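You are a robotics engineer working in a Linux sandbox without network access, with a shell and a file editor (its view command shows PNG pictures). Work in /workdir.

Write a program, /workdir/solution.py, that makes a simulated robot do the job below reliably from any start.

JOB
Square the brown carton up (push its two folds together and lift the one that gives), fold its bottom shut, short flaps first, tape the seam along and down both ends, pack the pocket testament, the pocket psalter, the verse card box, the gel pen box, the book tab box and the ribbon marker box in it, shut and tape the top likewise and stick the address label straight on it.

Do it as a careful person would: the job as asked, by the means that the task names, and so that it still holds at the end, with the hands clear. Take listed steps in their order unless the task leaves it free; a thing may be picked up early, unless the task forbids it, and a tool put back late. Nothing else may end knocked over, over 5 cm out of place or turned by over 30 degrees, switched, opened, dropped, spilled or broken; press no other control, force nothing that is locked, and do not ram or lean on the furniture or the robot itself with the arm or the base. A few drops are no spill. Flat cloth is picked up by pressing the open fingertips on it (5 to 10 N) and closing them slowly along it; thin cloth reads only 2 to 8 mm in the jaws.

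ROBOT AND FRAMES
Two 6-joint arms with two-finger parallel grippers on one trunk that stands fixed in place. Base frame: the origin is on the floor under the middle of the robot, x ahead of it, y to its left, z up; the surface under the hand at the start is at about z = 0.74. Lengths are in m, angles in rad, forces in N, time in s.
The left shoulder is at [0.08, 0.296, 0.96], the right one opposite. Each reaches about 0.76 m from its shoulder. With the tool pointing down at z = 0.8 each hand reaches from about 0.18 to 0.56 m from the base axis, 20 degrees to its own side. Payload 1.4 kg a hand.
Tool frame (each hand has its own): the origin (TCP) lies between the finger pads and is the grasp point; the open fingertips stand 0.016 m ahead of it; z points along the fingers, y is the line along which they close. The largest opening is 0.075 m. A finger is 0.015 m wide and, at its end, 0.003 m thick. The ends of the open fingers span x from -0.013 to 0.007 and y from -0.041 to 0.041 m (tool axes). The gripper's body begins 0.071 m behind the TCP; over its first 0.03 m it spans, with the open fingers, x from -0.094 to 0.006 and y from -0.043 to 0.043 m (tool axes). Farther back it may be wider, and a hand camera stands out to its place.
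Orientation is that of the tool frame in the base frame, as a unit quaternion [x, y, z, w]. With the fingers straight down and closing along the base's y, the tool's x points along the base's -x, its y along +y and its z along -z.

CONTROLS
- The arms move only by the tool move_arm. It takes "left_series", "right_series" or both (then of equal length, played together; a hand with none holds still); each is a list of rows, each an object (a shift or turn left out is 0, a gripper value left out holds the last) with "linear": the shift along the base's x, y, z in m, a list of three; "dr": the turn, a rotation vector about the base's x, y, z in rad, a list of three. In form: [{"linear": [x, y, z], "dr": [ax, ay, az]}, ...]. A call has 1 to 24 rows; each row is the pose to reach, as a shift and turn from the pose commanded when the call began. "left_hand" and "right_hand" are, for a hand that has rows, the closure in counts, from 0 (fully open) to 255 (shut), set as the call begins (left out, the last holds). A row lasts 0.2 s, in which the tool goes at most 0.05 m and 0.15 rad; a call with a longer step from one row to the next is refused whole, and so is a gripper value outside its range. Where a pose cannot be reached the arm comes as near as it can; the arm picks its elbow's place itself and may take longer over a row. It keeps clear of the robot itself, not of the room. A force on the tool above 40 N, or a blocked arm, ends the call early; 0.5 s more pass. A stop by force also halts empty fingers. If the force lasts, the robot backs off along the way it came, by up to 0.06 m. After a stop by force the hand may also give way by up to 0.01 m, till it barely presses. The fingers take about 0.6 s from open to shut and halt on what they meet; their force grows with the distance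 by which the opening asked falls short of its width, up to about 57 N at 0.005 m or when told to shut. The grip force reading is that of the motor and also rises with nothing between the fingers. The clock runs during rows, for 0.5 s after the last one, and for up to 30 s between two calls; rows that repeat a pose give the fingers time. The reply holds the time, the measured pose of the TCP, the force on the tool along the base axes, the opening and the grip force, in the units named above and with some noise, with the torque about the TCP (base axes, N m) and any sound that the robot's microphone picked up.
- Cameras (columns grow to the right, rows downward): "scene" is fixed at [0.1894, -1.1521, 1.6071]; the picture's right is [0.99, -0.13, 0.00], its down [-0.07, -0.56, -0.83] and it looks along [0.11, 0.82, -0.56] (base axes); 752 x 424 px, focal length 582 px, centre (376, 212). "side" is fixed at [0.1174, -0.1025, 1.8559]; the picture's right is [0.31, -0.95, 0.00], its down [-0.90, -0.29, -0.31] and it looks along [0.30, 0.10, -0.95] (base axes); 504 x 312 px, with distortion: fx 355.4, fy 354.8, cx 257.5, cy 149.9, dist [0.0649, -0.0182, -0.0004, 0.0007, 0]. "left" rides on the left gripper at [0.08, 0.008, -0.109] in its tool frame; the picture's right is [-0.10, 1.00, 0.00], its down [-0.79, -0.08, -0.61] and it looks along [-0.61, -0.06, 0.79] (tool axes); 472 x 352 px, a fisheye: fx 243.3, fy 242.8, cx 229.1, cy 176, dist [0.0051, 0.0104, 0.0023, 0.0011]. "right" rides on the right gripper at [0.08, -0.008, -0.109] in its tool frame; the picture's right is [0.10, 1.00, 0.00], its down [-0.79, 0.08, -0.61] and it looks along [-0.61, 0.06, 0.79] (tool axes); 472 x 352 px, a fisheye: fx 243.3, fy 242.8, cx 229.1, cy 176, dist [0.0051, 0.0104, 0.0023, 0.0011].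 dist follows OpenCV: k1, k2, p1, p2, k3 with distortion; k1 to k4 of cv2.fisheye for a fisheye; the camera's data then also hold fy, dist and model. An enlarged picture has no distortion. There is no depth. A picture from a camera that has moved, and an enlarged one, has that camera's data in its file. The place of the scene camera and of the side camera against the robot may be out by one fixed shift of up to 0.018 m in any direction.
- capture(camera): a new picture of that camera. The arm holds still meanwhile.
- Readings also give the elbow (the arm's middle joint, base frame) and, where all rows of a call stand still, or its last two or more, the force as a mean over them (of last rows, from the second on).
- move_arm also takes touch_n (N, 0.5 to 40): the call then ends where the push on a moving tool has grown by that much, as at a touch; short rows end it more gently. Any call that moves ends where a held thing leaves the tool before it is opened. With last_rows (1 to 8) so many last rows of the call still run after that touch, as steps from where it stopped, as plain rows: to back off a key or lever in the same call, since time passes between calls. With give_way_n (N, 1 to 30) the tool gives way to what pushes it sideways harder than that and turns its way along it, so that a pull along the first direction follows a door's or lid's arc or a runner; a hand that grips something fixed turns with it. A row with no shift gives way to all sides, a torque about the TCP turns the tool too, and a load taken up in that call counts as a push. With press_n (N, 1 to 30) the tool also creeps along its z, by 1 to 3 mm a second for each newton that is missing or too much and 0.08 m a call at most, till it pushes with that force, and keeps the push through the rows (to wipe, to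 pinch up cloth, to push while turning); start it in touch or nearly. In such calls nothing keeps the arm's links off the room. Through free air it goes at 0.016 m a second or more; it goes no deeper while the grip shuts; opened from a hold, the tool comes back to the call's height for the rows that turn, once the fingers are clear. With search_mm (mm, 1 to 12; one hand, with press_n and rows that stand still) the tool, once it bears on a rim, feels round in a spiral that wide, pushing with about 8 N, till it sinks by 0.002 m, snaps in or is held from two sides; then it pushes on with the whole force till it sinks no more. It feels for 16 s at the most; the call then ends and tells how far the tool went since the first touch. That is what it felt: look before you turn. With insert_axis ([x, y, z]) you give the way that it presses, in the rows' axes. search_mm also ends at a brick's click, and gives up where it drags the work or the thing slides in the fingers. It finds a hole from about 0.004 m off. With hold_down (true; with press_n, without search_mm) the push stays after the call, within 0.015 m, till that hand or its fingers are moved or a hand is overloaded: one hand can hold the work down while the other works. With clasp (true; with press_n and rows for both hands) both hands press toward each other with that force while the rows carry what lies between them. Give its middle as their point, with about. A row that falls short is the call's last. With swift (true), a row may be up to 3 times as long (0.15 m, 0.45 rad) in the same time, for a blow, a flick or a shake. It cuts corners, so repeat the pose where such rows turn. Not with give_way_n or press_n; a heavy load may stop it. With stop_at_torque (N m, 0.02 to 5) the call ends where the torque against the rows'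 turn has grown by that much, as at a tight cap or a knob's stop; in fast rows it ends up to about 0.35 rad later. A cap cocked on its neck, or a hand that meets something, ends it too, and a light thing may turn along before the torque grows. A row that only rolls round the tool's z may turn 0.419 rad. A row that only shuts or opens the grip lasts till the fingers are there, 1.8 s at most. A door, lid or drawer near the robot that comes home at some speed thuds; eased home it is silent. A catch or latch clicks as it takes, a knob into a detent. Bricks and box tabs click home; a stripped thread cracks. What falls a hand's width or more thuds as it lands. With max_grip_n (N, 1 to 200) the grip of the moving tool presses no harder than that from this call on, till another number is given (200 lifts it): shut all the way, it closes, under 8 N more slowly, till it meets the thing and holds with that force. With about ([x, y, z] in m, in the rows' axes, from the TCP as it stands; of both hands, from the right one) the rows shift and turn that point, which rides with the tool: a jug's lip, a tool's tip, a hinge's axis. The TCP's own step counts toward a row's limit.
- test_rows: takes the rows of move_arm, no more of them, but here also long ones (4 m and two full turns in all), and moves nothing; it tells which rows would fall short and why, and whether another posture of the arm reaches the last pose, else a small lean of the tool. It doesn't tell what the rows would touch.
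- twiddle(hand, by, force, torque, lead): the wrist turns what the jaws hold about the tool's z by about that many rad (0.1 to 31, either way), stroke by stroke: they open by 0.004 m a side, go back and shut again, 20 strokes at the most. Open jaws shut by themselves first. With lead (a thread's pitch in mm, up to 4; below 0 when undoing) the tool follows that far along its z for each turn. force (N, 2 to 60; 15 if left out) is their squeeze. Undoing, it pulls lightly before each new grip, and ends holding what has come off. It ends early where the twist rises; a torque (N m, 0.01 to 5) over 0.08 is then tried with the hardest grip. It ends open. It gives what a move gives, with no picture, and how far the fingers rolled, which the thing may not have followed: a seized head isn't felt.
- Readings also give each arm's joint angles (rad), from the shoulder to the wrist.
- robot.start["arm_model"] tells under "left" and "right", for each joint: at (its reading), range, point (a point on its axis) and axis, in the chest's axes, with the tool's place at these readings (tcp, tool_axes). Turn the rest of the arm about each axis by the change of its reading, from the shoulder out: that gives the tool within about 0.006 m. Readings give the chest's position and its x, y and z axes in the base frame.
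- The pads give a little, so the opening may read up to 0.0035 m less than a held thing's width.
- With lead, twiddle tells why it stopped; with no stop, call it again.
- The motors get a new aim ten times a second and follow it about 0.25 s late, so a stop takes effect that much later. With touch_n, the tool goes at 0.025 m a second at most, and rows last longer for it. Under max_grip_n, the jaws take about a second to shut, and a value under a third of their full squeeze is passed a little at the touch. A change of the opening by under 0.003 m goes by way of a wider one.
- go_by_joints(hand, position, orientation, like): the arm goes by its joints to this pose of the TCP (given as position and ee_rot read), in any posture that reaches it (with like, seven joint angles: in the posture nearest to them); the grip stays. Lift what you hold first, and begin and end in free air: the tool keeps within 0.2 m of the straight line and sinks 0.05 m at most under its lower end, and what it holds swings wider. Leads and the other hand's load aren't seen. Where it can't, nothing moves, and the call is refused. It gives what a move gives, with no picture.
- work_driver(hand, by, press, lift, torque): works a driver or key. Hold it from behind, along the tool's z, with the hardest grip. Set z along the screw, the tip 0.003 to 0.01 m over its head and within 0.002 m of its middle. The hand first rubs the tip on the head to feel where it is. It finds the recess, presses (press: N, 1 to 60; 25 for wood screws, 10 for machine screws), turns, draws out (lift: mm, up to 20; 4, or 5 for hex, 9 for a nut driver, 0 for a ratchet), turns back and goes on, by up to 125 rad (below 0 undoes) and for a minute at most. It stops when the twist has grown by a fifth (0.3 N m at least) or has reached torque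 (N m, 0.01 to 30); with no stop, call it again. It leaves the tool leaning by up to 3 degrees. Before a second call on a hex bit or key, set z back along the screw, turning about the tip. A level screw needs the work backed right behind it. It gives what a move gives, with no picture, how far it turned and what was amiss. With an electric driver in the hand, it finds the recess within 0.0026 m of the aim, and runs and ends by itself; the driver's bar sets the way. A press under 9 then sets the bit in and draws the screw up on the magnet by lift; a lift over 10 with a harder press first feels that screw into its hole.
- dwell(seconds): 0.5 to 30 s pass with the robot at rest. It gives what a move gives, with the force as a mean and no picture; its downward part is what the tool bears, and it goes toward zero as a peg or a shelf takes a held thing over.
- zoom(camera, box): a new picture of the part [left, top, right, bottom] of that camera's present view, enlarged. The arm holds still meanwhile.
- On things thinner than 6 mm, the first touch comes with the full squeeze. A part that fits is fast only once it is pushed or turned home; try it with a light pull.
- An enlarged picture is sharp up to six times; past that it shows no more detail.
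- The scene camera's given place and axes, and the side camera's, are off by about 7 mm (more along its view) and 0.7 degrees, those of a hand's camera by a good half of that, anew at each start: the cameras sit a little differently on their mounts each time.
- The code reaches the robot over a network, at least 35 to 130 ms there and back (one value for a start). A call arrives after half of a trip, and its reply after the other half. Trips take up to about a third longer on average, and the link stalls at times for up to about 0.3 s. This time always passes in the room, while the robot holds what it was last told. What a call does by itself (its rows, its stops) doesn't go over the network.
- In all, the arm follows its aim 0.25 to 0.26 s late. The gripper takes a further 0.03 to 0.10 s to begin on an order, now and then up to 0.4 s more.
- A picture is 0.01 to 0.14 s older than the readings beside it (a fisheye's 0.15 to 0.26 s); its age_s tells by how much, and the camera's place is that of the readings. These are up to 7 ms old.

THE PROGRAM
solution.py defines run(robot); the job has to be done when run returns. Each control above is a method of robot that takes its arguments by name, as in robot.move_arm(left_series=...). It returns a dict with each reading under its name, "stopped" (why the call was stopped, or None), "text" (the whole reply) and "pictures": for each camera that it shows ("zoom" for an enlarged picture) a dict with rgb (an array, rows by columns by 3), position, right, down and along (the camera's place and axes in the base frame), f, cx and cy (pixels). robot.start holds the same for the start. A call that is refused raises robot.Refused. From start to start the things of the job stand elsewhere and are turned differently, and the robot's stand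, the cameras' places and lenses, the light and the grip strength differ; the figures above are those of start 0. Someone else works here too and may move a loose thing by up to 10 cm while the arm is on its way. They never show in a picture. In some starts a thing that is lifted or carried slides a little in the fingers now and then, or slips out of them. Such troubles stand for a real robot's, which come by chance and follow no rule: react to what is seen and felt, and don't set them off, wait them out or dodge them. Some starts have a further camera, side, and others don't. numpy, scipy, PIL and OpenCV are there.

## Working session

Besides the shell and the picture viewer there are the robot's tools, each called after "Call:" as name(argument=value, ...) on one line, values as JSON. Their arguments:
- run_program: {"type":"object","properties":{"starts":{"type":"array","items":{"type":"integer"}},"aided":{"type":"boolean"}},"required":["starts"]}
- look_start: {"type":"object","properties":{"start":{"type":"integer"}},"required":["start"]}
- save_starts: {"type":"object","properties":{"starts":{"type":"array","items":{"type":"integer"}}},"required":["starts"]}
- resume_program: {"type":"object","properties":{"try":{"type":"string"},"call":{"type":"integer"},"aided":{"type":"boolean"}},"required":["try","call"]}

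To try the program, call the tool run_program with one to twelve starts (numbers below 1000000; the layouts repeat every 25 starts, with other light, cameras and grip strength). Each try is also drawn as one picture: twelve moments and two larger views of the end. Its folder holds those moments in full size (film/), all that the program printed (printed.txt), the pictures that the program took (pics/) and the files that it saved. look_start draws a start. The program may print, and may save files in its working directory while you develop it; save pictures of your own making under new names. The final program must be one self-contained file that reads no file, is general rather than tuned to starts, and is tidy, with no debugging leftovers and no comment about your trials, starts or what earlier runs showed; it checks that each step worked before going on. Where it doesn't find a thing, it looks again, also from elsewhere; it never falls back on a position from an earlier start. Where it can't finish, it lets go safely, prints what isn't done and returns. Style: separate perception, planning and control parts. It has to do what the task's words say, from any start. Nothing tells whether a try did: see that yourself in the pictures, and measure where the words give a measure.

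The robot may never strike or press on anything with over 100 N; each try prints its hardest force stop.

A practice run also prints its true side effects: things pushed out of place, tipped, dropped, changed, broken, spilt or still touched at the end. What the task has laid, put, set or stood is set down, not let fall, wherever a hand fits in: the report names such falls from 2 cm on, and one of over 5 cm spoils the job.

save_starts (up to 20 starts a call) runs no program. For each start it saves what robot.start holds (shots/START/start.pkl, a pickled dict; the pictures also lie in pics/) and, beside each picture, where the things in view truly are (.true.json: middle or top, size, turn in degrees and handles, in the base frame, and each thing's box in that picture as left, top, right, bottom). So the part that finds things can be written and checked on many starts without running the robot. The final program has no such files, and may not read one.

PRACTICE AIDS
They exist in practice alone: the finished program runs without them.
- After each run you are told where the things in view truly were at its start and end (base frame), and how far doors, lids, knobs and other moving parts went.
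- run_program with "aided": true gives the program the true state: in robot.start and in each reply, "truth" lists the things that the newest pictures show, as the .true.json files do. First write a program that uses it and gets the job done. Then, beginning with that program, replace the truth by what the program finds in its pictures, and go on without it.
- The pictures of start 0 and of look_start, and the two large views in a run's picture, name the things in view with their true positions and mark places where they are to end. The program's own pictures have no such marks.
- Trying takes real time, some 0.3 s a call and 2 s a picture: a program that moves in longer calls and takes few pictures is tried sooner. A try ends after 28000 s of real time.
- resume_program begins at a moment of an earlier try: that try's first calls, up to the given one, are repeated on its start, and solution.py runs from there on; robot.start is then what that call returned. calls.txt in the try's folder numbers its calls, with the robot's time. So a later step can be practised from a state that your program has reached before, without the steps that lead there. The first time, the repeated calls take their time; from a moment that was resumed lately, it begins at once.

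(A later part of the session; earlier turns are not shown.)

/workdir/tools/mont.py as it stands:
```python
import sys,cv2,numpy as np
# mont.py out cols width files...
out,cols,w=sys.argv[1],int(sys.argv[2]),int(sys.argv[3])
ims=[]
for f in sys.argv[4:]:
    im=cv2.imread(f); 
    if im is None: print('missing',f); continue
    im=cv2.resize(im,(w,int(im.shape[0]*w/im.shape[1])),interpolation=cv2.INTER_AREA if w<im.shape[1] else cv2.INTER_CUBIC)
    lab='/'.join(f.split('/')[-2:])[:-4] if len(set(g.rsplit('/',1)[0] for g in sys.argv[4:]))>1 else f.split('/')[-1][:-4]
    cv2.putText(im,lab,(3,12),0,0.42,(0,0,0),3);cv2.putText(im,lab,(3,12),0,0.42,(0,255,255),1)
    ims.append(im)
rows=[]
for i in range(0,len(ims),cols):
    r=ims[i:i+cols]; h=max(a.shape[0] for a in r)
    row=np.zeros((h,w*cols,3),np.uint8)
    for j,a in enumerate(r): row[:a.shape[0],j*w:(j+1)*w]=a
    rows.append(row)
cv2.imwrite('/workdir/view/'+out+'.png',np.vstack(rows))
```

View /workdir/runs/101_start504/film.png

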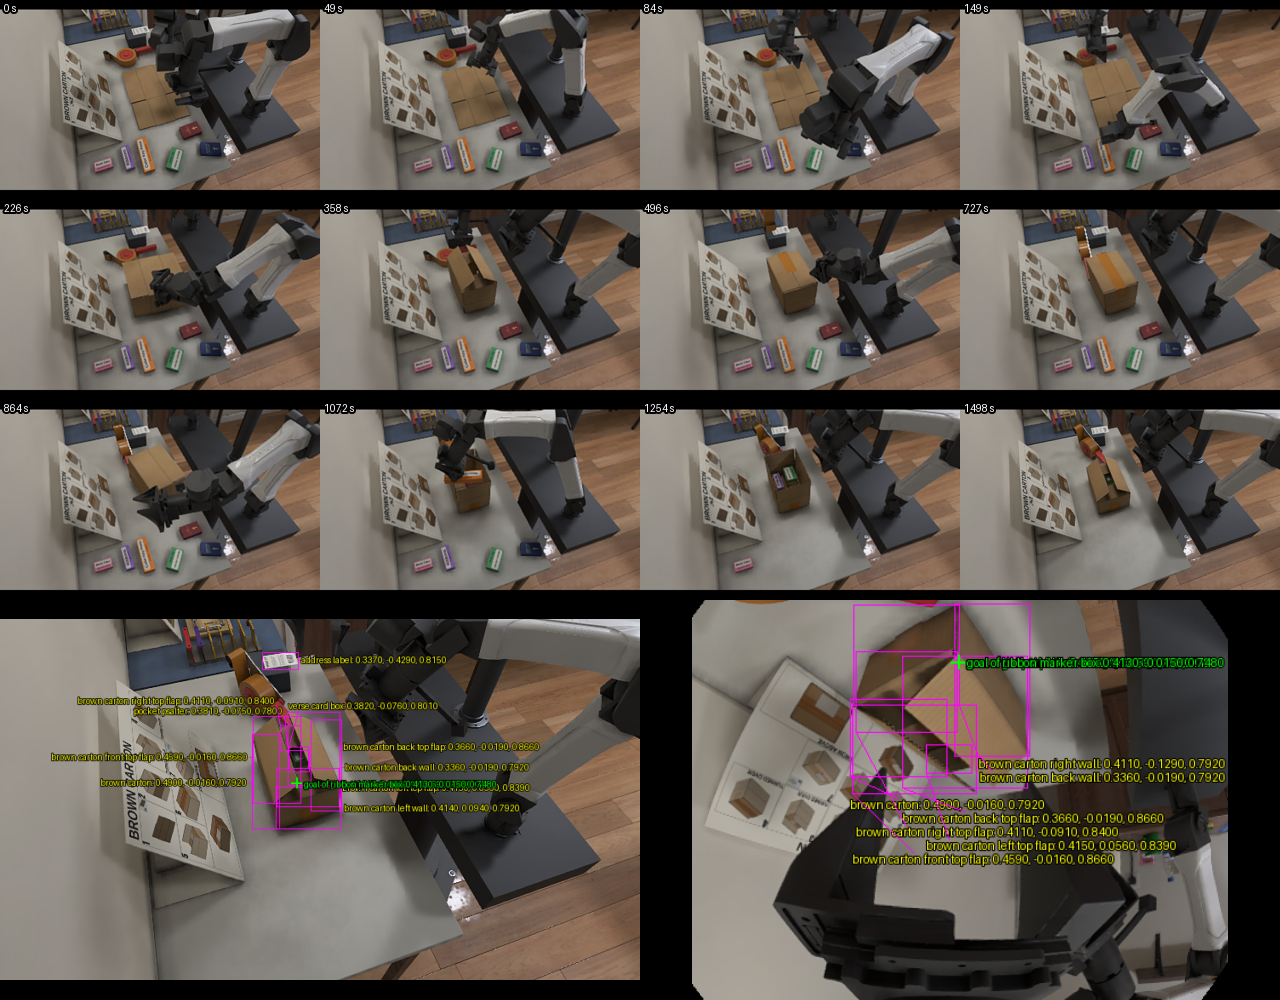

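```bash
cd /workdir && cat src/56_plan_goods.py src/45_scout.py
```

```text
# ======================================================================================
# Planning: the goods and the label
# ======================================================================================

# The goods in the order of packing, each with the x of its pile at the carton's right end.
PILES = {"pocket testament": -0.030, "gel pen box": 0.036, "pocket psalter": -0.030,
         "ribbon marker box": 0.036, "verse card box": -0.030, "book tab box": 0.036}
PILE_Y = -0.052
FLOOR = 0.008                       # the carton's floor over the table
TIP_HEIGHT = 0.008                  # of the fingertips over the underside of what they hold


def pile_height(world, name):
    """How high the goods in the carton reach over its floor where that item is to lie."""
    spot = [(PILES[name], PILE_Y, 0)]
    tops = [berth[2, 3] + ITEMS[other][2] for other, berth in world.packed.items()
            if np.all(np.abs(place(inverse(berth), spot)[0, :2]) < np.array(ITEMS[other][:2]) / 2 + 0.015)]
    return max(tops, default=FLOOR) - FLOOR


def item_grip(name, pitch, roll):
    """The tool in the item's frame, leaning so that hand and camera fit into the carton."""
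    along = max(0.012, ITEMS[name][0] / 2 - 0.035)
    return at(along, 0, TIP_HEIGHT) @ Rx(roll) @ Ry(-pitch) @ DOWN @ FROM_TIP


def plan_pick(world, name, rounds=60):
    planner, opening = Planner(world), min(FULL_OPENING, ITEMS[name][1] + 0.022)
    work = dict(touch=("table", *world.items), ignore=(name,))

    def tuned(ground):
        def build(pitch, roll):
            tool = ground @ item_grip(name, pitch, roll)
            return {"hover": Move({"left": at(z=0.05) @ tool}, opening={"left": opening}),
                    "lower": Move({"left": tool}, 0.015, 1, **work)}

        return planner.tune(build, rounds, pitch=(35, 30, 40), roll=(0, -4, 4))

    return max((tuned(world.items[name] @ Rz(yaw)) for yaw in (0, 180)), key=lambda plan: plan.room)


def within_reach(world, name):
    return plan_pick(world, name).room > 0.3


def drag_goal(world, name):
    """The nearest place with a free way to it at which an item can be picked up, or None."""
    ground = world.items[name]
    for length in np.arange(0.03, 0.26, 0.025):
        for direction in range(0, 360, 20):
            way = length * vec(cos(direction), sin(direction))
            goal = shift(way) @ ground
            inward = way @ (vec(0.46, 0.28, TABLE) - origin(ground)) > 0
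            if inward and plan_pick(replace(world, items={**world.items, name: goal}), name, 0).room > 0.9:
                clearance = sliding_gaps(world, name, item_solids(name, np.eye(4)), ground, goal)
                if clearance.min() >= min(0.008, clearance[0] - 0.001):
                    return shift(way + 0.006 * unit(way)) @ ground
    return None


def next_item(world):
    """An item that can be picked up or drawn near, if possible one for the lower pile."""
    names = sorted((name for name in PILES if name in world.items),
                   key=lambda name: round(pile_height(world, name) / 0.022))
    return next((name for name in names if within_reach(world, name) or drag_goal(world, name) is not None),
                names[0])


def plan_drag(world, name, goal):
    """Hook the fingertips behind an item and draw it over the table."""
    ground, arm = world.items[name], world.arms["left"]
    way = origin(goal) - origin(ground)
    sides = [ground @ Rz(90 * k) @ at(ITEMS[name][k % 2] / 2) for k in range(4)]
    side = min(sides, key=lambda side: side[:3, 0] @ way)
    work = dict(touch=("table", *world.items), ignore=(name,))

    def build(pitch, yaw, roll):
        gap = np.interp(pitch, [15, 45], [0.02, 0.014])

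        def fingers(pull, z, force):
            spot = shift(pull * unit(way)) @ side @ at(gap, 0, z)
            return {"left": arm.pressing(spot @ Rz(yaw) @ Ry(-pitch) @ DOWN @ Rz(roll) @ FROM_TIP, vec(z=-force))}

        length = norm(way) + gap - 0.006
        return {"hover": Move(fingers(0, 0.06, 0), opening={"left": 0.022 * max(cos(2 * (yaw - roll)), 0)}),
                "hook": Move(fingers(0, 0.008, 1), 0.01, 1, **work),
                "draw": Move(fingers(length, 0.008, 1.5), 0.01, 1, **work),
                "free": Move(fingers(length - 0.005, 0.06, 0), 0.015, **work)}

    return Planner(world).tune(build, 400, pitch=(30, 15, 66), yaw=(0, -60, 60), roll=(0, -110, 110))


def plan_stow(world, name, grip):
    """Lower the held item on its pile, the hand leaning away from the nearer long wall."""
    length, width = ITEMS[name][:2]
    pile_x = PILES[name]
    height = pile_height(world, name)
    floor = world.carton.ground @ at(z=FLOOR + height)
    nearest_end = length / 2 - HALF_LENGTH + 0.008
    inside = dict(touch=("carton", "table", "packed"))

    def build(y, lean, entry_x, entry_y, entry_lean):
        def tool(x, y, z, lean):
            return floor @ at(x, y, z + abs(sin(lean)) * width / 2) @ Ry(-lean) @ Rz(-90) @ grip

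        lean *= np.sign(pile_x)
        rim = 2 * LONG_HINGE + FLAP - height
        way = blend(tool(entry_x, y + entry_y, rim + 0.025, entry_lean), tool(pile_x, y, 0.03, lean),
                    np.linspace(0, 1, 9))
        return {"hover": Move({"left": way[0]}, **inside),
                "enter": Move({"left": way[1:]}, 0.02, **inside),
                "land": Move({"left": tool(pile_x, y, 0.002, lean)}, 0.007, 1, **inside),
                "free": Move({"left": way[::-1]}, 0.03, opening={"left": width + 0.007}, **inside)}

    plan = Planner(world).tune(build, y=(max(PILE_Y, nearest_end), nearest_end, -0.02), lean=(10, 0, 18),
                               entry_x=(pile_x / 3, -0.03, 0.03), entry_y=(0.005, 0, 0.04),
                               entry_lean=(5, -10, 25))
    return plan, at(pile_x, plan.values["y"], FLOOR + height) @ Rz(90)


def label_spot(world):
    """The middle of the long flap that is better to reach."""
    mouth = world.carton.mouth
    return mouth @ at(0.039 * np.sign(0.4 - mouth[0, 3]))


def label_grip(yaw, along=0.0, across=0.0, pitch=0.0):
    """The tool in the frame of the label, whose free end it pinches from above and below."""
    return at(along - 0.03, across) @ Rz(yaw) @ Ry(pitch - 90) @ Rz(-90) @ DOWN @ FROM_TIP


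def laying(spot, pinch, back, z):
    """The right hand, with the label sloping down from it to the spot; pinch: the arguments of label_grip."""
    yaw, along, across = pinch
    slope = spot @ at(0, along - 0.03 - np.asarray(back), z) @ Rx(-32 / cos(yaw)) @ Rz(90)
    return {"right": slope @ label_grip(yaw, 0.03, across)}


def plan_peel(world):
    """Pinch the label's free end and lift it off the feeder."""
    work = dict(touch=("feeder", "carton"))

    def build(pitch, yaw):
        def pinch(x, z):
            return {"right": world.feeder @ Rz(yaw) @ at(x, 0, z) @ Rz(-yaw) @ label_grip(yaw, pitch=pitch)}

        return {"hover": Move(pinch(-0.04, 0.04), opening={"right": 0.031}),
                "enter": Move(pinch([-0.04, 0], 0), 0.01, 2, **work),
                "peel": Move(pinch([0, 0.01, 0, 0], [0.02, 0.045, 0.08, 0.13]), 0.006, **work),
                "later": Move(laying(label_spot(world), (yaw, 0, 0), [0, 0.055], [0.09, 0.045]), **work)}

    planner = Planner(world)
    plans = (planner.tune(build, pitch=(30, 25, 48), yaw=(0, *yaws)) for yaws in ((-40, 0), (0, 40)))
    return max(plans, key=lambda plan: plan.room)


def on_label(world, spot, lean, forward, along, z, force):
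    """The left hand's parted fingertips across the label."""
    tool = spot @ at(0, along, z) @ Rz(forward) @ Rx(-lean) @ Rz(-90) @ DOWN @ FROM_TIP
    return {"left": world.arms["left"].pressing(tool, vec(z=-np.asarray(force)))}


def plan_label(world, pinch):
    """Lay the label along a long flap, far end first; the left hand pins that end."""
    spot, work = label_spot(world), dict(touch=("carton",), ignore=("packed",))
    lay = partial(laying, spot, pinch)

    def build(lean, forward):
        press = partial(on_label, world, spot, lean, forward)
        return {"hover": Move({**lay(-0.015, 0.09), **press(0.13, 0.06, 0)}, opening={"left": 0.036}),
                "lay": Move(lay([-0.015, -0.005, 0], [0.045, 0.025, 0.005]), 0.007, 1, **work),
                "pin": Move(press(0.036, [0.03, 0.003], [0, 9]), 0.01, 1, **work),
                "open": Move(lay(0, 0.016), rest=3, opening={"right": 0.025}, **work),
                "out": Move(lay([0.045, 0.055, 0.075], [0.025, 0.045, 0.07]), 0.008, **work),
                "free": Move(press(0.036, [0.015, 0.06], 0), 0.015, **work)}

    return Planner(world).tune(build, lean=(45, 30, 60), forward=(0, -10, 30))


def plan_dab(world, label):
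    """Press the label on all along its length."""
    places = np.linspace(0.04, -0.04, 5)

    def build(lean, forward):
        press = partial(on_label, world, label @ Rz(-90), lean, forward)
        dabs = path(*(press(along, [0.018, 0.003, 0.003, 0.018], [0, 10, 10, 0])["left"] for along in places))
        return {"hover": Move(press(places[0], 0.05, 0), opening={"left": 0.036}),
                "dab": Move({"left": dabs}, 0.009, touch=("carton",)),
                "free": Move(press(places[-1], 0.06, 0), touch=("carton",))}

    return Planner(world).tune(build, lean=(45, 30, 60), forward=(0, -10, 30))
class Scout:
    """Leads the hand cameras to where they see a thing, and enters what they find in the world."""

    FOUND = 0.4         # the least share of a model's outline that must be seen

    def __init__(self, control):
        self.control, self.world = control, control.world
        self.cameras = {hand: Camera(control.robot.start, hand) for hand in HANDS}
        self.unsettled = ()     # the states that the carton may be in, for as long as it is not found

    def glance(self, hand, target, radius):
        """A view of a ball round the target, from where the hand is."""
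        camera = self.cameras[hand]
        return camera.view(self.world, self.control.zoom(hand, camera.box(self.world, target, radius)))

    def look(self, hand, target, radius, *stance):
        self.control.begin(plan_look(self.world, hand, target, *stance))
        return self.glance(hand, target, radius)

    def stayed(self, solids, hands):
        """Whether a thing is still where it was, as the hands that have come close see it."""
        corners = all_corners(solids)
        middle = corners.mean(0)
        views = [self.glance(hand, middle, norm(corners - middle).max() + 0.04) for hand in hands]
        offset, quality = displacement(views, solids)
        return quality > self.FOUND and norm(offset) < 0.006

    # ---- the first look round ----

    def survey(self):
        self.calibrate()
        world = self.world
        x, y, _ = origin(world.carton.ground)
        world.zone = (world.table_edge + 0.1, x + 0.06, min(y - 0.1, 0.02), y - 0.01)
        world.gun = on_table(x + 0.14, y - 0.4) @ at(z=GUN_HALF_WIDTH)
        world.feeder = on_table(x, y - 0.5) @ at(z=LABEL_HEIGHT)
        self.find_gun()
        self.find_label()
        world.gun_home = world.gun
        self.control.stand_back("right")
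        self.overview(ITEMS)

    def calibrate(self):
        """Find the flat carton, and from many views of it the errors of both arms."""
        world = self.world
        table, sheet = fixed_solids(Carton(on_table(0.36, 0.03)))
        table = table._replace(pose=at(z=0.06) @ table.pose)        # with what is not yet known on it
        world.fixed = [table, sheet]
        wide = [self.look(hand, vec(0.43, y, TABLE), 0.4, 0.4, 20) for hand, y in (("right", -0.3), ("left", 0.2))]
        ground = settle(wide, search(wide, flat_solids, on_table(0.41, 0.03), 0.2, 40))
        world.fixed = [table, fixed_solids(Carton(ground))[1]]
        middle, views = origin(ground @ at(y=-HALF_WIDTH)), []
        for hand, s in SIDE.items():
            for distance, tilt, swing, roll in CALIBRATION_LOOKS:
                try:
                    views.append(self.look(hand, middle, 0.27, distance, tilt, s * swing, s * roll))
                except Setback:
                    self.control.withdraw()
            self.control.begin(plan_look(world, hand, vec(0.43, 0.38 * s, TABLE), 0.4, 20))
        arms, ground, qualities = calibrate(views, ground)
        require(np.sum(qualities > 0.3) >= 15, "the views of the flat carton disagree")
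        world.arms, world.carton = arms, Carton(ground)
        world.fixed, world.table_edge = fixed_solids(world.carton), table_edge(views, world.carton)

    # ---- the carton ----

    def carton_views(self, wide):
        """Two views of the carton, with the hands out of the way; wide ones are taken from above."""
        world, middle = self.world, origin(self.world.carton.middle)
        self.control.stand_back()
        if wide:
            views = [self.look("left", middle, 0.45, 0.42, 25, swing) for swing in (-25, 25)]
        else:
            views = [self.glance("left", middle, 0.3),
                     self.look("left", middle, 0.3, 0.36, 60, -40) if "right" in world.load else
                     self.glance("right", middle, 0.3)]
        others = [s for name, group in world.obstacles().items() if name in ("gun", *world.items) for s in group]
        others += [s for hand, load in world.load.items() for s in moved(world.tool(hand), load)]
        return [view.disregard(others) for view in views]

    def find_carton(self, *states):
        """See where the carton is and in which of the states; gives the views."""
        states = self.unsettled = states or self.unsettled or [self.world.carton]
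        for wide, reaches in ((False, (0.04, 0.14)), (True, (0.04, 0.25))):
            views = self.carton_views(wide)
            for reach in reaches:
                fits = [fit_carton(views, state, reach) for state in states]
                fits += [(replace(carton, bottom=state.bottom, top=state.top), quality)
                         for (carton, quality), state in zip(fits, states)]
                # Brown things behind the carton must not pass for a flap, so misses count more than hits.
                carton, quality = max(fits, key=lambda fit: coverage(views, fit[0].solids()) @ (1, -3))
                if quality > self.FOUND:
                    self.world.carton, self.unsettled = carton, ()
                    return views
        raise Setback("the carton is not to be seen")

    def bare_parts(self, views):
        """The parts of the upper end that are seen to lack tape."""
        return {part for part, share in taped_shares(views, self.world.carton).items() if share < 0.9}

    # ---- the gun and the label ----

    STANCES = ((0.33, 20), (0.4, 35, 30), (0.4, 35, -30))

    def find_gun(self):
        world, views = self.world, []
        for stance, spin in zip(self.STANCES, (50, 180, 180)):
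            views.append(self.look("right", origin(world.gun @ at(-0.14, 0.05)), stance[0] - 0.06, *stance))
            lying = on_table(*origin(world.gun)[:2], heading(world.gun)) @ at(z=GUN_HALF_WIDTH)
            gun, quality = locate(views, gun_solids, lying, 0.15, spin)
            if quality > 0.6:
                world.gun = gun
                return
        gun, quality = fit_leaning_gun(views, gun)
        require(quality > self.FOUND, "the tape gun is not to be seen")
        world.gun = gun

    def sight_along_seam(self, target, radius, distance, tilt, swing, held):
        """The left hand's view of a thing that is held over the seam, trued by the carton in it."""
        carton, target = self.world.carton, origin(target)
        along_seam = heading(carton.ground) - 90 - bearing(self.world, "left", target)
        view = self.look("left", target, radius, distance, tilt, along_seam + swing)
        view.pose = shift(-displacement([copy(view).disregard(held)], carton.solids())[0]) @ view.pose
        return view

    def find_hold(self):
        """See how the gun sits in the right hand."""
        world, control = self.world, self.control
        control.begin(plan_show_gun(world))
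        gun = moved(control.tool("right"), world.load["right"])
        views = [self.sight_along_seam(world.carton.mouth @ at(0, -0.03, 0.07), 0.26, 0.38, tilt, swing, gun)
                 .disregard(world.carton.solids()) for tilt, swing in ((65, 0), (55, -15))]
        hold, quality = fit_hold(views, control.tool("right"), world.hold)
        require(quality > self.FOUND / 2, "the tape gun is not to be seen in the hand")
        world.hold_gun(hold)

    def find_label(self):
        world = self.world
        for stance in self.STANCES:
            views = [self.look("right", origin(world.feeder), stance[0] - 0.13, *stance)]
            rough = search(views, lambda top: label_solids(top) + feeder_solids(top), world.feeder, 0.15, 30)
            label, quality = locate(views, label_solids, rough, 0.012, 6)
            if quality > self.FOUND:
                world.feeder = label
                return
        raise Setback("the label is not to be seen on its feeder")

    def find_pinch(self, guess):
        """How the right hand pinches the label, seen against the carton; None if it holds none."""
        world, control, mouth = self.world, self.control, self.world.carton.mouth
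        control.go(Move(laying(mouth, guess, -0.03, 0.08)))
        views = [self.sight_along_seam(mouth @ at(0, 0.01, 0.03), 0.17, 0.3, tilt, swing,
                                       label_solids(control.tool("right") @ inverse(label_grip(*guess))))
                 for tilt, swing in ((42, 0), (32, 25))]
        pinch, quality = fit_pinch(views, control.tool("right"), guess)
        return pinch if quality > self.FOUND else None

    def label_on_carton(self):
        """The label's pose on the carton's top, or None."""
        mouth = self.world.carton.mouth
        self.control.stand_back("right")
        for stance in self.STANCES:
            view = self.look("left", origin(mouth), 0.17, *stance)
            label, quality = locate([view], label_solids, mouth @ Rz(90), 0.06, 60)
            if quality > self.FOUND:
                return label
        return None

    # ---- the goods ----

    def overview(self, names):
        """Find goods anywhere on the left half of the table."""
        views, missing = [], set(names)
        for looks in ([(0.33, 0.28, 10, 0), (0.58, 0.28, 35, 0)], [(0.6, 0.15, 35, -25), (0.4, 0.45, 25, 20)]):
            for x, y, tilt, swing in looks if missing else ():
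                views.append(self.look("left", vec(x, y, TABLE), 0.3, 0.38, tilt, swing))
                views[-1].disregard(self.world.carton.solids())
            for name in sorted(missing):
                ground, quality = locate(views, partial(item_solids, name), on_table(0.48, 0.28), 0.3, 90)
                right, wrong = coverage(views, item_solids(name, ground))
                if quality > self.FOUND or (quality > 0.1 and right > 2 * wrong):
                    self.world.items[name] = ground
                    missing.remove(name)
        require(not missing, f"not to be seen: {', '.join(missing)}")

    def find_item(self, name):
        world = self.world
        for swing in (0, 25):
            view = self.look("left", origin(world.items[name]), 0.17, 0.3, 25, swing)
            ground, quality = locate([view.disregard(world.carton.solids())], partial(item_solids, name),
                                     world.items[name], 0.12, 90)
            if quality > self.FOUND:
                world.items[name] = ground
                return
            self.overview([name])
        raise Setback(f"the {name} is not to be seen clearly")

    def sights(self, name):
        """Whether the left hand, from close by, still sees the item; corrects its place."""
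        ground, views = self.world.items[name], [self.glance("left", origin(self.world.items[name]), 0.12)]
        x, quality = refine(views, lambda x: item_solids(name, nudged(ground, x)), [0.01, 0.01, 5], (30, 15, 6))
        self.world.items[name] = nudged(ground, x)
        return quality > self.FOUND

    def find_packed(self, name, berth=None):
        """Whether the item lies in the carton: near its berth, under the hand, or else anywhere."""
        world, model = self.world, partial(item_solids, name)
        ground = world.carton.ground
        if berth is not None:
            views = [self.glance("left", origin(ground @ berth), 0.13).into(world.carton)]
            places = [search(views, model, ground @ berth, 0.012, 6)]
        else:
            views = []
            for hand in HANDS:
                views.append(self.look(hand, origin(ground), 0.17, 0.36, 5).into(world.carton))
                self.control.stand_back(hand)
            places = [search(views, model, ground @ at(z=FLOOR + z), 0.06, 90) for z in (0, 0.022, 0.044)]
        found = max(places, key=lambda pose: agreement(views, model(pose)))
        right, wrong = coverage(views, model(found))
        if right > 0.002 + 0.7 * wrong:
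            world.packed[name] = inverse(ground) @ found
            world.items.pop(name, None)
        return name in world.packed

    def find_fallen(self, name):
        """An item that left the hand over the carton lies in that, or else on the table."""
        self.find_carton()
        if not self.find_packed(name):
            self.overview([name])
```

```bash
cd /workdir && cat src/30_things.py src/50_planning.py
```

```text
# ======================================================================================
# Models: the things of the job
# ======================================================================================

# A convex part of a thing; its form is "box", "drum" (round about z) or "sheet" (thin in z).
Solid = namedtuple("Solid", "pose half colour form", defaults=(None, "box"))

UNIT_BOX = np.array([(x, y, z) for z in (-1, 1) for x in (-1, 1) for y in (-1, 1)], float)
UNIT_DRUM = np.array([(cos(a), sin(a), z) for z in (-1, 1) for a in range(0, 360, 12)])


def corners_of(solid):
    return place(solid.pose, solid.half * (UNIT_DRUM if solid.form == "drum" else UNIT_BOX))


def moved(T, solids):
    return [solid._replace(pose=T @ solid.pose) for solid in solids]


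BOARD = 0.0033
HALF_LENGTH, HALF_WIDTH = 0.1117, 0.0767        # to the middle of the walls' board
END_WALL = HALF_LENGTH + BOARD / 2
LONG_HINGE, SHORT_HINGE = 0.051, 0.0475         # flap hinges, from half the carton's height
FLAP = 0.075
FLAT = 2.3                                      # the wall angle of the carton as it comes

# Length, width, height and colour of what is to be packed.
ITEMS = {"pocket testament": (0.088, 0.056, 0.024, "maroon"),
         "pocket psalter": (0.084, 0.054, 0.018, "blue"),
         "verse card box": (0.088, 0.052, 0.024, "green"),
         "gel pen box": (0.145, 0.044, 0.022, "orange"),
         "book tab box": (0.070, 0.040, 0.020, "pink"),
         "ribbon marker box": (0.100, 0.036, 0.020, "purple")}


@dataclass(frozen=True)
class Carton:
    """The carton's state.

    ground: the frame on the table under the middle of its lowest wall or end, y along its length.
    tumbles: quarter turns about y from lying with its bottom toward the robot.
    wall: the angle of the short walls, 90 when squared.
    bottom, top: the angles of the flaps on the front, left, back and right walls, 90 when shut.
    """

    ground: np.ndarray
    tumbles: int = 0
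    wall: float = FLAT
    bottom: tuple = (0, 0, 0, 0)
    top: tuple = (0, 0, 0, 0)

    @property
    def middle(self):
        """The level frame in the middle of the squared carton."""
        lying = HALF_WIDTH + BOARD / 2
        heights = (lying, LONG_HINGE + FLAP, lying, LONG_HINGE + BOARD / 2 + 0.0005)
        return self.ground @ at(z=heights[self.tumbles])

    @property
    def mouth(self):
        """The level frame on the middle of the upper end's seam."""
        return self.middle @ at(z=LONG_HINGE + BOARD / 2)

    def is_under(self, pose):
        x, y, _ = origin(inverse(self.ground) @ pose)
        return abs(x) < HALF_WIDTH + 0.04 and abs(y) < HALF_LENGTH + 0.04

    @property
    def loose(self):
        """Whether it is still an open tube, which can be bent out of square."""
        return min(self.bottom) < 25

    @property
    def upper_flaps(self):
        """The angles of the near, far, left and right flaps of the end that is up."""
        front, left, back, right = self.bottom if self.tumbles == 1 else self.top
        return (front, back, left, right) if self.tumbles == 1 else (back, front, left, right)

    def with_upper_flaps(self, near, far, left, right):
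        if self.tumbles == 1:
            return replace(self, bottom=(near, left, far, right))
        return replace(self, top=(far, left, near, right))

    def solids(self):
        body = self.middle @ Ry(90 * self.tumbles)
        rise = 2 * HALF_WIDTH * vec(0, -cos(self.wall), sin(self.wall))
        rise[2] += BOARD * max(0.0, cos(self.wall)) ** 8
        right, left = vec(0, -HALF_LENGTH, -HALF_WIDTH), vec(0, HALF_LENGTH, -HALF_WIDTH)
        corners = [right, left, left + rise, right + rise, right]
        parts = []
        for i in range(4):
            run = corners[i + 1] - corners[i]
            slope = np.degrees(np.arctan2(run[2], run[1]))
            wall = body @ shift(corners[i] + run / 2) @ Rx(slope)
            hinge, half = (LONG_HINGE, SHORT_HINGE)[i % 2], norm(run) / 2 - BOARD / 2
            parts.append(Solid(wall, vec(hinge, half, BOARD / 2), "card", "sheet"))
            for end, angle in ((-1, self.bottom[i]), (1, self.top[i])):
                flap = wall @ at(end * hinge) @ Ry(-end * angle) @ at(end * FLAP / 2)
                parts.append(Solid(flap, vec(FLAP / 2, half - 0.003, BOARD / 2), "card", "sheet"))
        return parts


def item_solids(name, ground):
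    """An item lying on the frame ground, its length along x."""
    *size, colour = ITEMS[name]
    return [Solid(ground @ at(z=size[2] / 2), np.array(size) / 2, colour)]


# The gun's frame lies in the middle of its roller: x from the handle toward the roller, z along
# the roller (up as it lies on the table). It lays tape while it travels toward its -y.
ROLLER = 0.012
GUN_HALF_WIDTH = 0.029
GUN_HANDLE_Y = 0.0335
GUN_HANDLE_THICKNESS = 0.022
GUN_WEIGHT, GUN_BALANCE = 4.5, (-0.125, 0.05, 0)
GRIP_ALONG = -0.245                 # where the handle is held


def gun_grip(pitch, along=0.0, across=0.0):
    """The tool in the gun's frame; at pitch 0 it points down on the lying gun."""
    return at(GRIP_ALONG + along, GUN_HANDLE_Y, across) @ Ry(-pitch) @ DOWN


def gun_solids(gun, tape="tape"):
    return [Solid(gun @ at(-0.233, GUN_HANDLE_Y), vec(0.062, 0.011, 0.015), "red"),
            Solid(gun @ at(-0.1055, 0.0605), vec(0.053, 0.053, 0.024), tape, "drum"),
            Solid(gun @ at(-0.1055, 0.0605, 0.0245), vec(0.038, 0.038, 0.0005), "red", "drum"),
            Solid(gun, vec(ROLLER, ROLLER, 0.024), tape, "drum"),
            Solid(gun @ at(-0.036, 0.04) @ Rz(-62), vec(0.052, 0.001, 0.024), tape)]


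LABEL_HEIGHT = 0.075                # of the feeder's top over the table


def label_solids(label):
    """The label, its length along x."""
    return [Solid(label, vec(0.05, 0.031, 0.0002), "white", "sheet")]


def feeder_solids(label):
    return [Solid(label @ at(0.034, 0, -LABEL_HEIGHT / 2), vec(0.054, 0.047, LABEL_HEIGHT / 2), "slate")]


STAND = [Solid(at(0, 0, 0.824), vec(0.159, 0.455, 0.028)), Solid(at(0, 0, 0.85), vec(0.13, 0.455, 0.02)),
         Solid(at(-0.07, 0, 1.3), vec(0.04, 0.04, 0.45))]


def fixed_solids(flat):
    """The table, and a slanted keep-out zone behind the flat carton, where the sheet leans."""
    x, y, _ = origin(flat.ground @ at(y=-HALF_WIDTH))
    return [Solid(at(0.6, 0, TABLE - 0.1), vec(1.0, 1.5, 0.1)),
            Solid(on_table(x + 0.165, y) @ Ry(25) @ at(0.1, 0, 0.15), vec(0.1, 0.17, 0.15))]


@dataclass
class World:
    """All that the program believes about the robot and the table."""

    arms: dict = field(default_factory=lambda: {hand: Arm(hand) for hand in HANDS})
    aim: dict = field(default_factory=dict)         # hand -> commanded pose, as the robot reads
    opening: dict = field(default_factory=lambda: dict.fromkeys(HANDS, FULL_OPENING))
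    load: dict = field(default_factory=dict)        # hand -> held solids, in the tool frame
    fixed: list = field(default_factory=list)
    items: dict = field(default_factory=dict)       # name -> ground frame, while on the table
    packed: dict = field(default_factory=dict)      # name -> ground frame, in that of the carton
    carton: Carton = None
    table_edge: float = None                        # its x, on the robot's side
    zone: tuple = None                              # least and greatest x, then y, for the carton
    gun: np.ndarray = None                          # while it lies on the table
    gun_home: np.ndarray = None
    hold: np.ndarray = None                         # the arguments of gun_grip, while it is held
    feeder: np.ndarray = None                       # the label's frame on its feeder

    def tool(self, hand):
        return self.arms[hand].true(self.aim[hand])

    def hold_gun(self, hold):
        self.gun, self.hold = None, np.array(hold, float)
        self.load["right"] = gun_solids(inverse(gun_grip(*hold)))

    def obstacles(self):
        groups = {name: item_solids(name, ground) for name, ground in self.items.items()}
        groups["table"], groups["fixed"] = self.fixed[:1], self.fixed[1:]
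        groups["packed"] = [solid for name, berth in self.packed.items()
                            for solid in item_solids(name, self.carton.ground @ berth)]
        for name, state, solids in (("carton", self.carton, Carton.solids),
                                    ("gun", self.gun, gun_solids),
                                    ("feeder", self.feeder, feeder_solids)):
            if state is not None:
                groups[name] = solids(state)
        return groups
# ======================================================================================
# Planning: clearances, routes and the tuning of manoeuvres
# ======================================================================================

# A point of the tool that bears on a surface, the spot where it is expected, the surface's normal,
# and how far along that the surface may be from the spot, and from where it was last felt.
Contact = namedtuple("Contact", "point spot normal slack jolt", defaults=(0.033, 0.033))


def tip_contact(tool, normal, slack=0.033):
    return Contact(TIP, place(tool, [TIP])[0], normal, slack)


@dataclass
class Move:
    """Paths of one or both hands, played together."""

    paths: dict
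    step: float = 0.04                                  # the longest shift in one row
    rest: int = 0                                       # rows of standing still at the end
    opening: dict = field(default_factory=dict)         # set as the move begins
    touch: tuple = ()                                   # what fingertips and load may touch
    ignore: tuple = ()                                  # what moves along, or is gone by then
    feel: dict = field(default_factory=dict)            # pressing hands -> the Contact at the end, or None

    def of(self, hand):
        """One hand's share of the move."""
        return replace(self, paths={hand: self.paths[hand]},
                       opening={h: width for h, width in self.opening.items() if h == hand})


def gaps(centres, radii, solids):
    """The clearance between balls (... x n x 3) and the nearest solid."""
    nearest = np.full(centres.shape[:-1], 1.0)
    for solid in solids:
        local = np.abs((centres - origin(solid.pose)) @ solid.pose[:3, :3])
        if solid.form == "drum":
            local = vec(np.hypot(local[..., 0], local[..., 1]), 0, local[..., 2])
        beyond = local - solid.half
        nearest = np.minimum(nearest, norm(np.maximum(beyond, 0)) + np.minimum(beyond.max(-1), 0))
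    return nearest - radii


def ball_gaps(a, a_radii, b, b_radii):
    squares = (a * a).sum(-1)[..., None] + (b * b).sum(-1)[..., None, :]
    distances = np.sqrt(np.maximum(squares - 2 * a @ np.swapaxes(b, -1, -2), 0))
    return (distances - a_radii[:, None] - b_radii).min((-1, -2))


def filling_balls(solids):
    centres, radii = [np.zeros((0, 3))], []
    for solid in solids:
        radius = max(solid.half.min(), 0.01)
        spans = np.maximum(solid.half - radius, 0) * (0.8 if solid.form == "drum" else 1.0)
        axes = [np.linspace(-span, span, 1 + int(np.ceil(span / radius / 1.5))) for span in spans]
        grid = np.stack(np.meshgrid(*axes), -1).reshape(-1, 3)
        centres.append(place(solid.pose, grid))
        radii += [radius] * len(grid)
    return np.concatenate(centres), np.array(radii)


def sliding_gaps(world, name, solids, start, goal):
    """The clearance of a thing, given by its solids in its own frame, on its way over the table."""
    others = [s for key, group in world.obstacles().items() if key not in (name, "table") for s in group]
    balls, radii = filling_balls(solids)
    return gaps(place(blend(start, goal, np.linspace(0, 1, 12)), balls), radii, others).min(1)


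class Planner:
    """Rates moves by their room: 1 or more is comfortable, under 0 collides or is out of reach."""

    JOINT_ROOM, FREE_ROOM, WORK_ROOM, ARM_ROOM, SELF_ROOM = 0.1, 0.02, 0.008, 0.05, 0.02
    random = np.random.default_rng(0)       # shared, so that a second try gets another plan

    def __init__(self, world):
        self.world = world
        self.obstacles = world.obstacles()
        self.loads = {hand: filling_balls(world.load.get(hand, ())) for hand in HANDS}
        self.tools = {hand: world.tool(hand) for hand in HANDS}

    def rooms(self, move, tools, opening):
        """The room of each pose (columns) in each respect (rows)."""
        near = [s for name, group in self.obstacles.items() for s in group
                if name in move.touch and name not in move.ignore]
        far = [s for name, group in self.obstacles.items() for s in group
               if name not in move.touch + move.ignore]
        rows, true, nominal = [], [], []
        for hand, arm in self.world.arms.items():
            poses = path(move.paths.get(hand, tools[hand]))
            q, joint_room = arm.posture(poses)
            load, load_radii = self.loads[hand]
            balls = np.concatenate([arm.balls(q, opening[hand]), place(poses, load)], 1)
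            radii = np.r_[BALL_RADIUS, load_radii]
            true += [balls, radii]
            nominal += [arm.balls(q, opening[hand], true=False), BALL_RADIUS]
            if hand in move.paths:
                held = np.arange(len(BALL_RADIUS), len(radii))
                whole, body, limb, tool = ((balls[:, part], radii[part]) for part in (
                    np.r_[MOVING_BALLS, held], BODY_BALLS, LIMB_BALLS, np.r_[TOOL_BALLS, held]))
                free = np.c_[gaps(*whole, far + STAND), gaps(*nominal[-2:], STAND)[:, MOVING_BALLS]]
                rows += [joint_room / self.JOINT_ROOM, free.min(-1) / self.FREE_ROOM,
                         gaps(*body, near).min(-1) / self.WORK_ROOM,
                         ball_gaps(*limb, *tool) / self.SELF_ROOM]
        return np.array(rows + [np.minimum(ball_gaps(*true), ball_gaps(*nominal)) / self.ARM_ROOM])

    def clearance(self, hand, tool):
        """How far the arm and its load are from the nearest thing."""
        return self.rooms(Move({hand: tool}), self.tools, self.world.opening)[1, 0] * self.FREE_ROOM

    def rate(self, moves):
        """The least room of a manoeuvre, and a cost that sums up what is lacking."""
        tools, opening = dict(self.tools), dict(self.world.opening)
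        least = []
        for move in moves.values():
            opening.update(move.opening)
            least += list(self.rooms(move, tools, opening).min(1))
            tools.update({hand: path(poses)[-1] for hand, poses in move.paths.items()})
        return min(least), (np.maximum(1 - np.array(least), 0) ** 2).sum()

    def descend(self, rate, starts, spread, low, high, rounds):
        """Random descent on the cost until the room is comfortable; gives room and argument."""
        room, cost, best = min(((*rate(x), x) for x in starts), key=lambda result: result[1])
        for _ in range(rounds):
            if room >= 0.95:
                break
            chosen = self.random.random(len(best)) < max(0.4, 1.5 / len(best))
            size = 10 ** self.random.uniform(-1.3, 0)
            x = np.clip(best + size * chosen * self.random.normal(0, spread, len(best)), low, high)
            result = rate(x)
            if result[1] < cost:
                (room, cost), best = result, x
        return room, best

    def tune(self, build, rounds=250, **ranges):
        """The manoeuvre build(**values) with most room; ranges are (preferred, low, high)."""
        preferred, low, high = np.array(list(ranges.values()), float).T

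        def rate(x):
            room, cost = self.rate(build(**dict(zip(ranges, x))))
            return room, cost + 0.3 * (((x - preferred) / (high - low)) ** 2).sum()

        room, best = self.descend(rate, [preferred], (high - low) / 2, low, high, rounds)
        values = dict(zip(ranges, best))
        return Plan(room, values, build(**values))

    def route(self, hand, goal, opening):
        """A path through free air from where the hand is to the goal, or None."""
        arm = self.world.arms[hand]
        first, last = arm.posture(path(self.tools[hand], goal))[0]
        opening = {**self.world.opening, hand: max(opening, self.world.opening[hand])}
        ends = self.rooms(Move({hand: path(self.tools[hand], goal)}), self.tools, opening)

        def through(vias):
            corners = np.vstack([first, vias.reshape(2, 6), last])
            marks = np.r_[0, np.cumsum(np.abs(np.diff(corners, axis=0) * LEVERS).max(1) + 1e-6)]
            along = np.linspace(0, marks[-1], 2 + int(marks[-1] / 0.02))
            q = np.stack([np.interp(along, marks, joint) for joint in corners.T], 1)
            return arm.tool(q, sag=0.0), along

        def rate(vias):
            poses, along = through(vias)
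            # Close to the ends no more room is asked for than the ends themselves have.
            asked = np.minimum(ends[:, :1] + 6 * along, ends[:, 1:] + 6 * (along[-1] - along))
            room = self.rooms(Move({hand: poses}), self.tools, opening) + 1 - np.minimum(asked, 1)
            return room.min(), (np.maximum(1 - room, 0) ** 2).sum() + along[-1]

        straight = np.linspace(first, last, 4)[1:3]
        starts = [(straight + lift * RAISE).ravel() for lift in (0, 0.2, 0.4, 0.7)]
        low, high = np.tile(JOINT_LOW + 0.1, 2), np.tile(JOINT_HIGH - 0.1, 2)
        room, vias = self.descend(rate, np.clip(starts, low, high), 0.6, low, high, 500)
        return through(vias)[0][1:] if room > 0.4 else None


Plan = namedtuple("Plan", "room values moves")
LEVERS = np.array([0.45, 0.45, 0.35, 0.25, 0.2, 0.15])      # how far a joint's turn moves the hand
RAISE = np.array([0, -1.0, 0, 0, 0, 0])                     # the joint motion that lifts the hand

GAZE = at(0.08, 0, -0.109) @ Ry(-17)        # the middle of what a hand's camera sees past the fingers


def bearing(world, hand, target):
    """The direction, as a yaw, in which a point lies from an arm's foot."""
    outward = target - origin(world.arms[hand].foot)
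    return np.degrees(np.arctan2(outward[1], outward[0]))


def plan_look(world, hand, target, distance, tilt, swing=0.0, roll=0.0):
    """Aim a hand's camera at a point, tilted from the vertical and swung out of the arm's plane."""
    facing = shift(target) @ Rz(bearing(world, hand, target))
    opening = {} if hand in world.load else {hand: FULL_OPENING}

    def build(distance, tilt, swing, roll):
        gaze = facing @ Rz(swing) @ Ry(-tilt) @ DOWN @ at(z=-distance) @ Rz(roll)
        return {"hover": Move({hand: gaze @ inverse(GAZE)}, opening=opening)}

    return Planner(world).tune(build, distance=(distance, distance - 0.06, distance + 0.1),
                               tilt=(tilt, tilt - 35, tilt + 35), swing=(swing, swing - 35, swing + 35),
                               roll=(roll, roll - 30, roll + 30))


def plan_stand_back(world, hand):
    """Take a hand away from the carton; an empty one faces it from there."""
    if hand == "right" and world.hold is not None:
        return plan_show_gun(world, -0.27, 0.03)
    return plan_look(world, hand, origin(world.carton.middle), 0.42, 48, 15 * (hand == "right"))


# Distance, tilt, swing and roll of the left hand's looks at the flat carton that together
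# reveal the arm's errors; the right hand's are their mirror images.
CALIBRATION_LOOKS = ((0.27, 55, -50, 0), (0.3, 30, -25, 30), (0.27, 55, 0, 30), (0.35, 45, 25, 60),
                     (0.27, 55, -25, -60), (0.27, 45, -25, -90), (0.27, 45, 0, -30),
                     (0.27, 45, 50, -60), (0.27, 30, 75, -30))
```

```bash
cd /workdir && cat src/40_perception.py && sed -n '/^def locate/,/^def fit_carton/p;/^def fit_leaning_gun/,/^def taped_shares/p' src/42_fitting.py; grep -n "^def " src/42_fitting.py | cut -c1-90
```

```text
# ======================================================================================
# Perception
# ======================================================================================

def tool_reading(reply, hand):
    T = shift(reply[f"{hand}_position"])
    T[:3, :3] = Rotation.from_quat(reply[f"{hand}_ee_rot"]).as_matrix()
    return T


def camera_reading(picture):
    T = shift(picture["position"])
    axes = np.column_stack([picture["right"], picture["down"], picture["along"]])
    T[:3, :3] = Rotation.from_matrix(axes).as_matrix()
    return T


class Camera:
    """A hand's camera. Only its enlarged pictures are used, since they have no distortion."""

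    def __init__(self, start, hand):
        picture = start["pictures"][hand]
        self.hand = hand
        self.mount = inverse(tool_reading(start, hand)) @ camera_reading(picture)
        self.focal, self.centre = picture["f"], np.array([picture["cx"], picture["cy"]])
        self.size = np.array(picture["rgb"].shape[1::-1])
        self.grey = None

    def box(self, world, target, radius):
        """The part of the fisheye's view that shows a ball round the target."""
        x, y, z = spot = place(inverse(world.tool(self.hand) @ self.mount), [target])[0]
        middle = self.centre + self.focal * np.arctan2(np.hypot(x, y), z) * unit(spot[:2])
        middle = np.clip(middle, 20, self.size - 20)
        half = self.focal * np.arctan2(radius, norm(spot))
        return np.clip([middle - half, middle + half], 0, self.size).astype(int).ravel().tolist()

    def view(self, world, picture):
        view = View(world, self, picture)
        self.grey = view.grey
        return view


def grey_of(chroma, light, guess):
    """The colour cast: the chroma of the table, which is bluer than all the card and wood."""
    samples = chroma[light > np.median(light)][::7]
    if guess is None:
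        warmth = samples.sum(1)
        guess = np.median(samples[warmth < np.percentile(warmth, 40)], 0)
    for reach in (0.15, 0.1, 0.07, 0.05):
        near = samples[norm(samples - guess) < reach]
        guess = near.mean(0) if len(near) > 200 else guess
    return guess


# Hue (degrees) and saturation ranges in the plane of log(red / green) and log(green / blue).
COLOURS = {"card": (47, 75, 0.2, 3.0), "tape": (50, 75, 0.55, 3.0), "red": (-12, 22, 0.4, 3.0),
           "orange": (46, 66, 0.6, 3.0), "maroon": (-19, 12, 0.4, 3.0), "pink": (-46, -19, 0.22, 0.8),
           "purple": (-90, -52, 0.26, 3.0), "blue": (-135, -95, 0.3, 3.0), "green": (120, 180, 0.25, 3.0)}


class View:
    """A picture: from where it was taken, its colours, and where the robot hides things in it."""

    def __init__(self, world, camera, picture):
        arm = world.arms[camera.hand]
        self.hand, self.mount = camera.hand, camera.mount
        self.q = arm.solve(camera_reading(picture) @ inverse(camera.mount))[0]
        self.sag = arm.sag(self.q)
        self.pose = self.pose_on(arm)
        self.focal, self.centre = picture["f"], np.array([picture["cx"], picture["cy"]]) - 0.5
        self.rgb = cv2.GaussianBlur(picture["rgb"].astype(np.float32), (0, 0), 0.8)
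        chroma, light = -np.diff(np.log(self.rgb + 4), axis=-1), self.rgb.mean(-1)
        self.grey = grey_of(chroma, light, camera.grey)
        self.chroma = chroma - self.grey
        self.rgb *= np.exp(np.cumsum(np.r_[0, self.grey])).astype(np.float32)
        self.light = light / np.median(light[(norm(self.chroma) < 0.1) & (light > np.median(light))])
        self.clear = 1 - self.robot_mask(world)
        self.shades = {}

    def pose_on(self, arm):
        return arm.tool(self.q, self.sag) @ self.mount @ arm.camera_twist

    def project(self, points, pose=None):
        local = place(inverse(self.pose if pose is None else pose), points)
        return self.centre + self.focal * local[..., :2] / np.maximum(local[..., 2:], 0.01)

    def blank(self):
        return np.zeros(self.rgb.shape[:2], np.float32)

    def mask(self, solids):
        mask = self.blank()
        for solid in solids:
            hull = cv2.convexHull(np.int32(16 * self.project(corners_of(solid))))
            cv2.fillConvexPoly(mask, hull, 1.0, shift=4)
        return mask

    def disregard(self, solids):
        """Leave out of all fits what these solids cover."""
        near = [s for s in solids if place(inverse(self.pose), corners_of(s))[:, 2].min() > 0.02]
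        self.clear = self.clear * (1 - self.mask([s._replace(half=s.half + 0.008) for s in near]))
        return self

    def into(self, carton):
        """Heed only what is seen through the open carton's rim, where the card warms the light."""
        rim = Solid(carton.mouth @ at(z=FLAP), vec(HALF_WIDTH, HALF_LENGTH, 0))
        if place(inverse(self.pose), corners_of(rim))[:, 2].min() > 0.02:
            self.clear = self.clear * self.mask([rim])
        self.chroma, self.shades = self.chroma - (0.06, 0.09), {}
        return self

    def robot_mask(self, world):
        rows, columns = np.indices(self.rgb.shape[:2])
        rays = vec(columns - self.centre[0], rows - self.centre[1], self.focal) @ self.pose[:3, :3].T
        rim = corners_of(STAND[0])[-1] - origin(self.pose)
        mask = np.float32(rays[..., 0] * rim[2] > rays[..., 2] * rim[0])
        for hand, arm in world.arms.items():
            own = hand == self.hand
            q = self.q if own else arm.solve(world.aim[hand])[0]
            balls = arm.balls(q + arm.sag(q), world.opening[hand])
            radii = BALL_RADIUS + (0.004 if own else 0.01)
            ahead = place(inverse(self.pose), balls)[:, 2] > radii + 0.015
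            for link, finger in set(zip(BALL_LINK[ahead], BALL_FINGER[ahead])):
                part = ahead & (BALL_LINK == link) & (BALL_FINGER == finger)
                skin = balls[part, None] + radii[part, None, None] * unit(UNIT_DRUM[::3] * (1, 1, 0.4))
                cv2.fillConvexPoly(mask, cv2.convexHull(np.int32(self.project(skin.reshape(-1, 3)))), 1.0)
        return mask

    def shade(self, colour):
        """1 where the picture has that colour, else 0."""
        if colour not in self.shades:
            self.shades[colour] = np.float32(self.coloured(colour))
        return self.shades[colour]

    def coloured(self, colour):
        saturation = norm(self.chroma)
        if colour == "white":
            paper = np.uint8((saturation < 0.15) & (self.light > 0.75))
            return cv2.morphologyEx(paper, cv2.MORPH_CLOSE, np.ones((7, 7)))
        if colour == "slate":
            return (saturation < 0.25) & (self.light < 0.6)
        first, last, least, most = COLOURS[colour]
        hue = np.degrees(np.arctan2(self.chroma[..., 1], self.chroma[..., 0]))
        beyond = np.abs((hue - (first + last) / 2 + 180) % 360 - 180) - (last - first) / 2
        strong = (beyond < 0) & (saturation > least) & (saturation < most)
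        tinged = (beyond < 18) & (saturation > 0.12)
        return cover_print(strong, tinged) if any(colour in item for item in ITEMS.values()) else strong


def cover_print(strong, tinged):
    """The patches of strong colour, with their thin pale margins and the print that these enclose."""
    broad = cv2.dilate(cv2.erode(np.uint8(tinged & ~strong), np.ones((7, 7))), np.ones((13, 13)))
    patches = cv2.connectedComponents(np.uint8(strong | (tinged & (broad == 0))))[1]
    found = np.uint8(np.isin(patches, patches[strong]))
    for patch in cv2.findContours(found, cv2.RETR_EXTERNAL, cv2.CHAIN_APPROX_SIMPLE)[0]:
        cv2.fillConvexPoly(found, cv2.convexHull(patch), 1)
    return found


def sample(image, pixels):
    """An image's values at pixels (rows x columns x 2); 0 outside it."""
    return cv2.remap(image, np.float32(np.clip(pixels, -9, 9999)), None, cv2.INTER_LINEAR)
def locate(views, model, guess, reach, spin):
    """The pose of a rigid thing that lies on the table, and how well it fits (0 to 1)."""
    pose = search(views, model, guess, reach, spin)
    x, quality = refine(views, lambda x: model(nudged(pose, x)), [0.01, 0.01, 5])
    return nudged(pose, x), quality


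def coverage(views, solids):
    """The solid angles of the solids' pictures that have their colour, and that have not."""
    areas = np.zeros(2)
    for view in views:
        for colour in {solid.colour for solid in solids} - {None}:
            mask = view.mask([solid for solid in solids if solid.colour == colour]) * view.clear
            right = (mask * view.shade(colour)).sum()
            areas += np.array([right, mask.sum() - right]) / view.focal ** 2
    return areas


def agreement(views, solids):
    return coverage(views, solids) @ (1, -1)


def fit_carton(views, guess, reach):
def fit_leaning_gun(views, rough):
    """The pose of a gun that may lean on something, and how well it fits."""
    def pose(x):
        return rough @ shift(GUN_BALANCE) @ twist(x) @ inverse(shift(GUN_BALANCE))

    random, spread = np.random.default_rng(0), np.array([0.02, 0.02, 0.02, 0.3, 0.2, 0.2])
    best, score = np.zeros(6), -np.inf
    for size in np.geomspace(1.5, 0.1, 500):
        trial = best + size * random.normal(0, spread) * (random.random(6) < 0.5)
        if (result := coverage(views, gun_solids(pose(trial))) @ (1, -0.5)) > score:
            best, score = trial, result
    x, quality = refine(views, lambda x: gun_solids(pose(best + x)), spread / 2)
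    return pose(best + x), quality


def taped_shares(views, carton):
1:def search(views, model, guess, reach, spin):
43:def all_corners(solids):
47:def outline(view, solids, colour):
72:def find_edges(view, solids, reach):
96:def misfit(view, edges, corners, pose=None):
100:def refine(views, model, spread, reaches=(12, 6, 4)):
115:def displacement(views, solids):
121:def nudged(pose, x):
125:def locate(views, model, guess, reach, spin):
132:def coverage(views, solids):
143:def agreement(views, solids):
147:def fit_carton(views, guess, reach):
160:def fit_hold(views, tool, guess):
171:def fit_pinch(views, tool, guess):
182:def fit_leaning_gun(views, rough):
197:def taped_shares(views, carton):
219:def flat_solids(ground):
226:def settle(views, ground):
236:def calibrate(views, guess):
265:def table_edge(views, flat):
```

```bash
cd /workdir && python3 tools/mont.py a 5 300 $(ls runs/101_start500/pics/*zoom.png | tail -17 | head -10)
```

```text
(no output)
```

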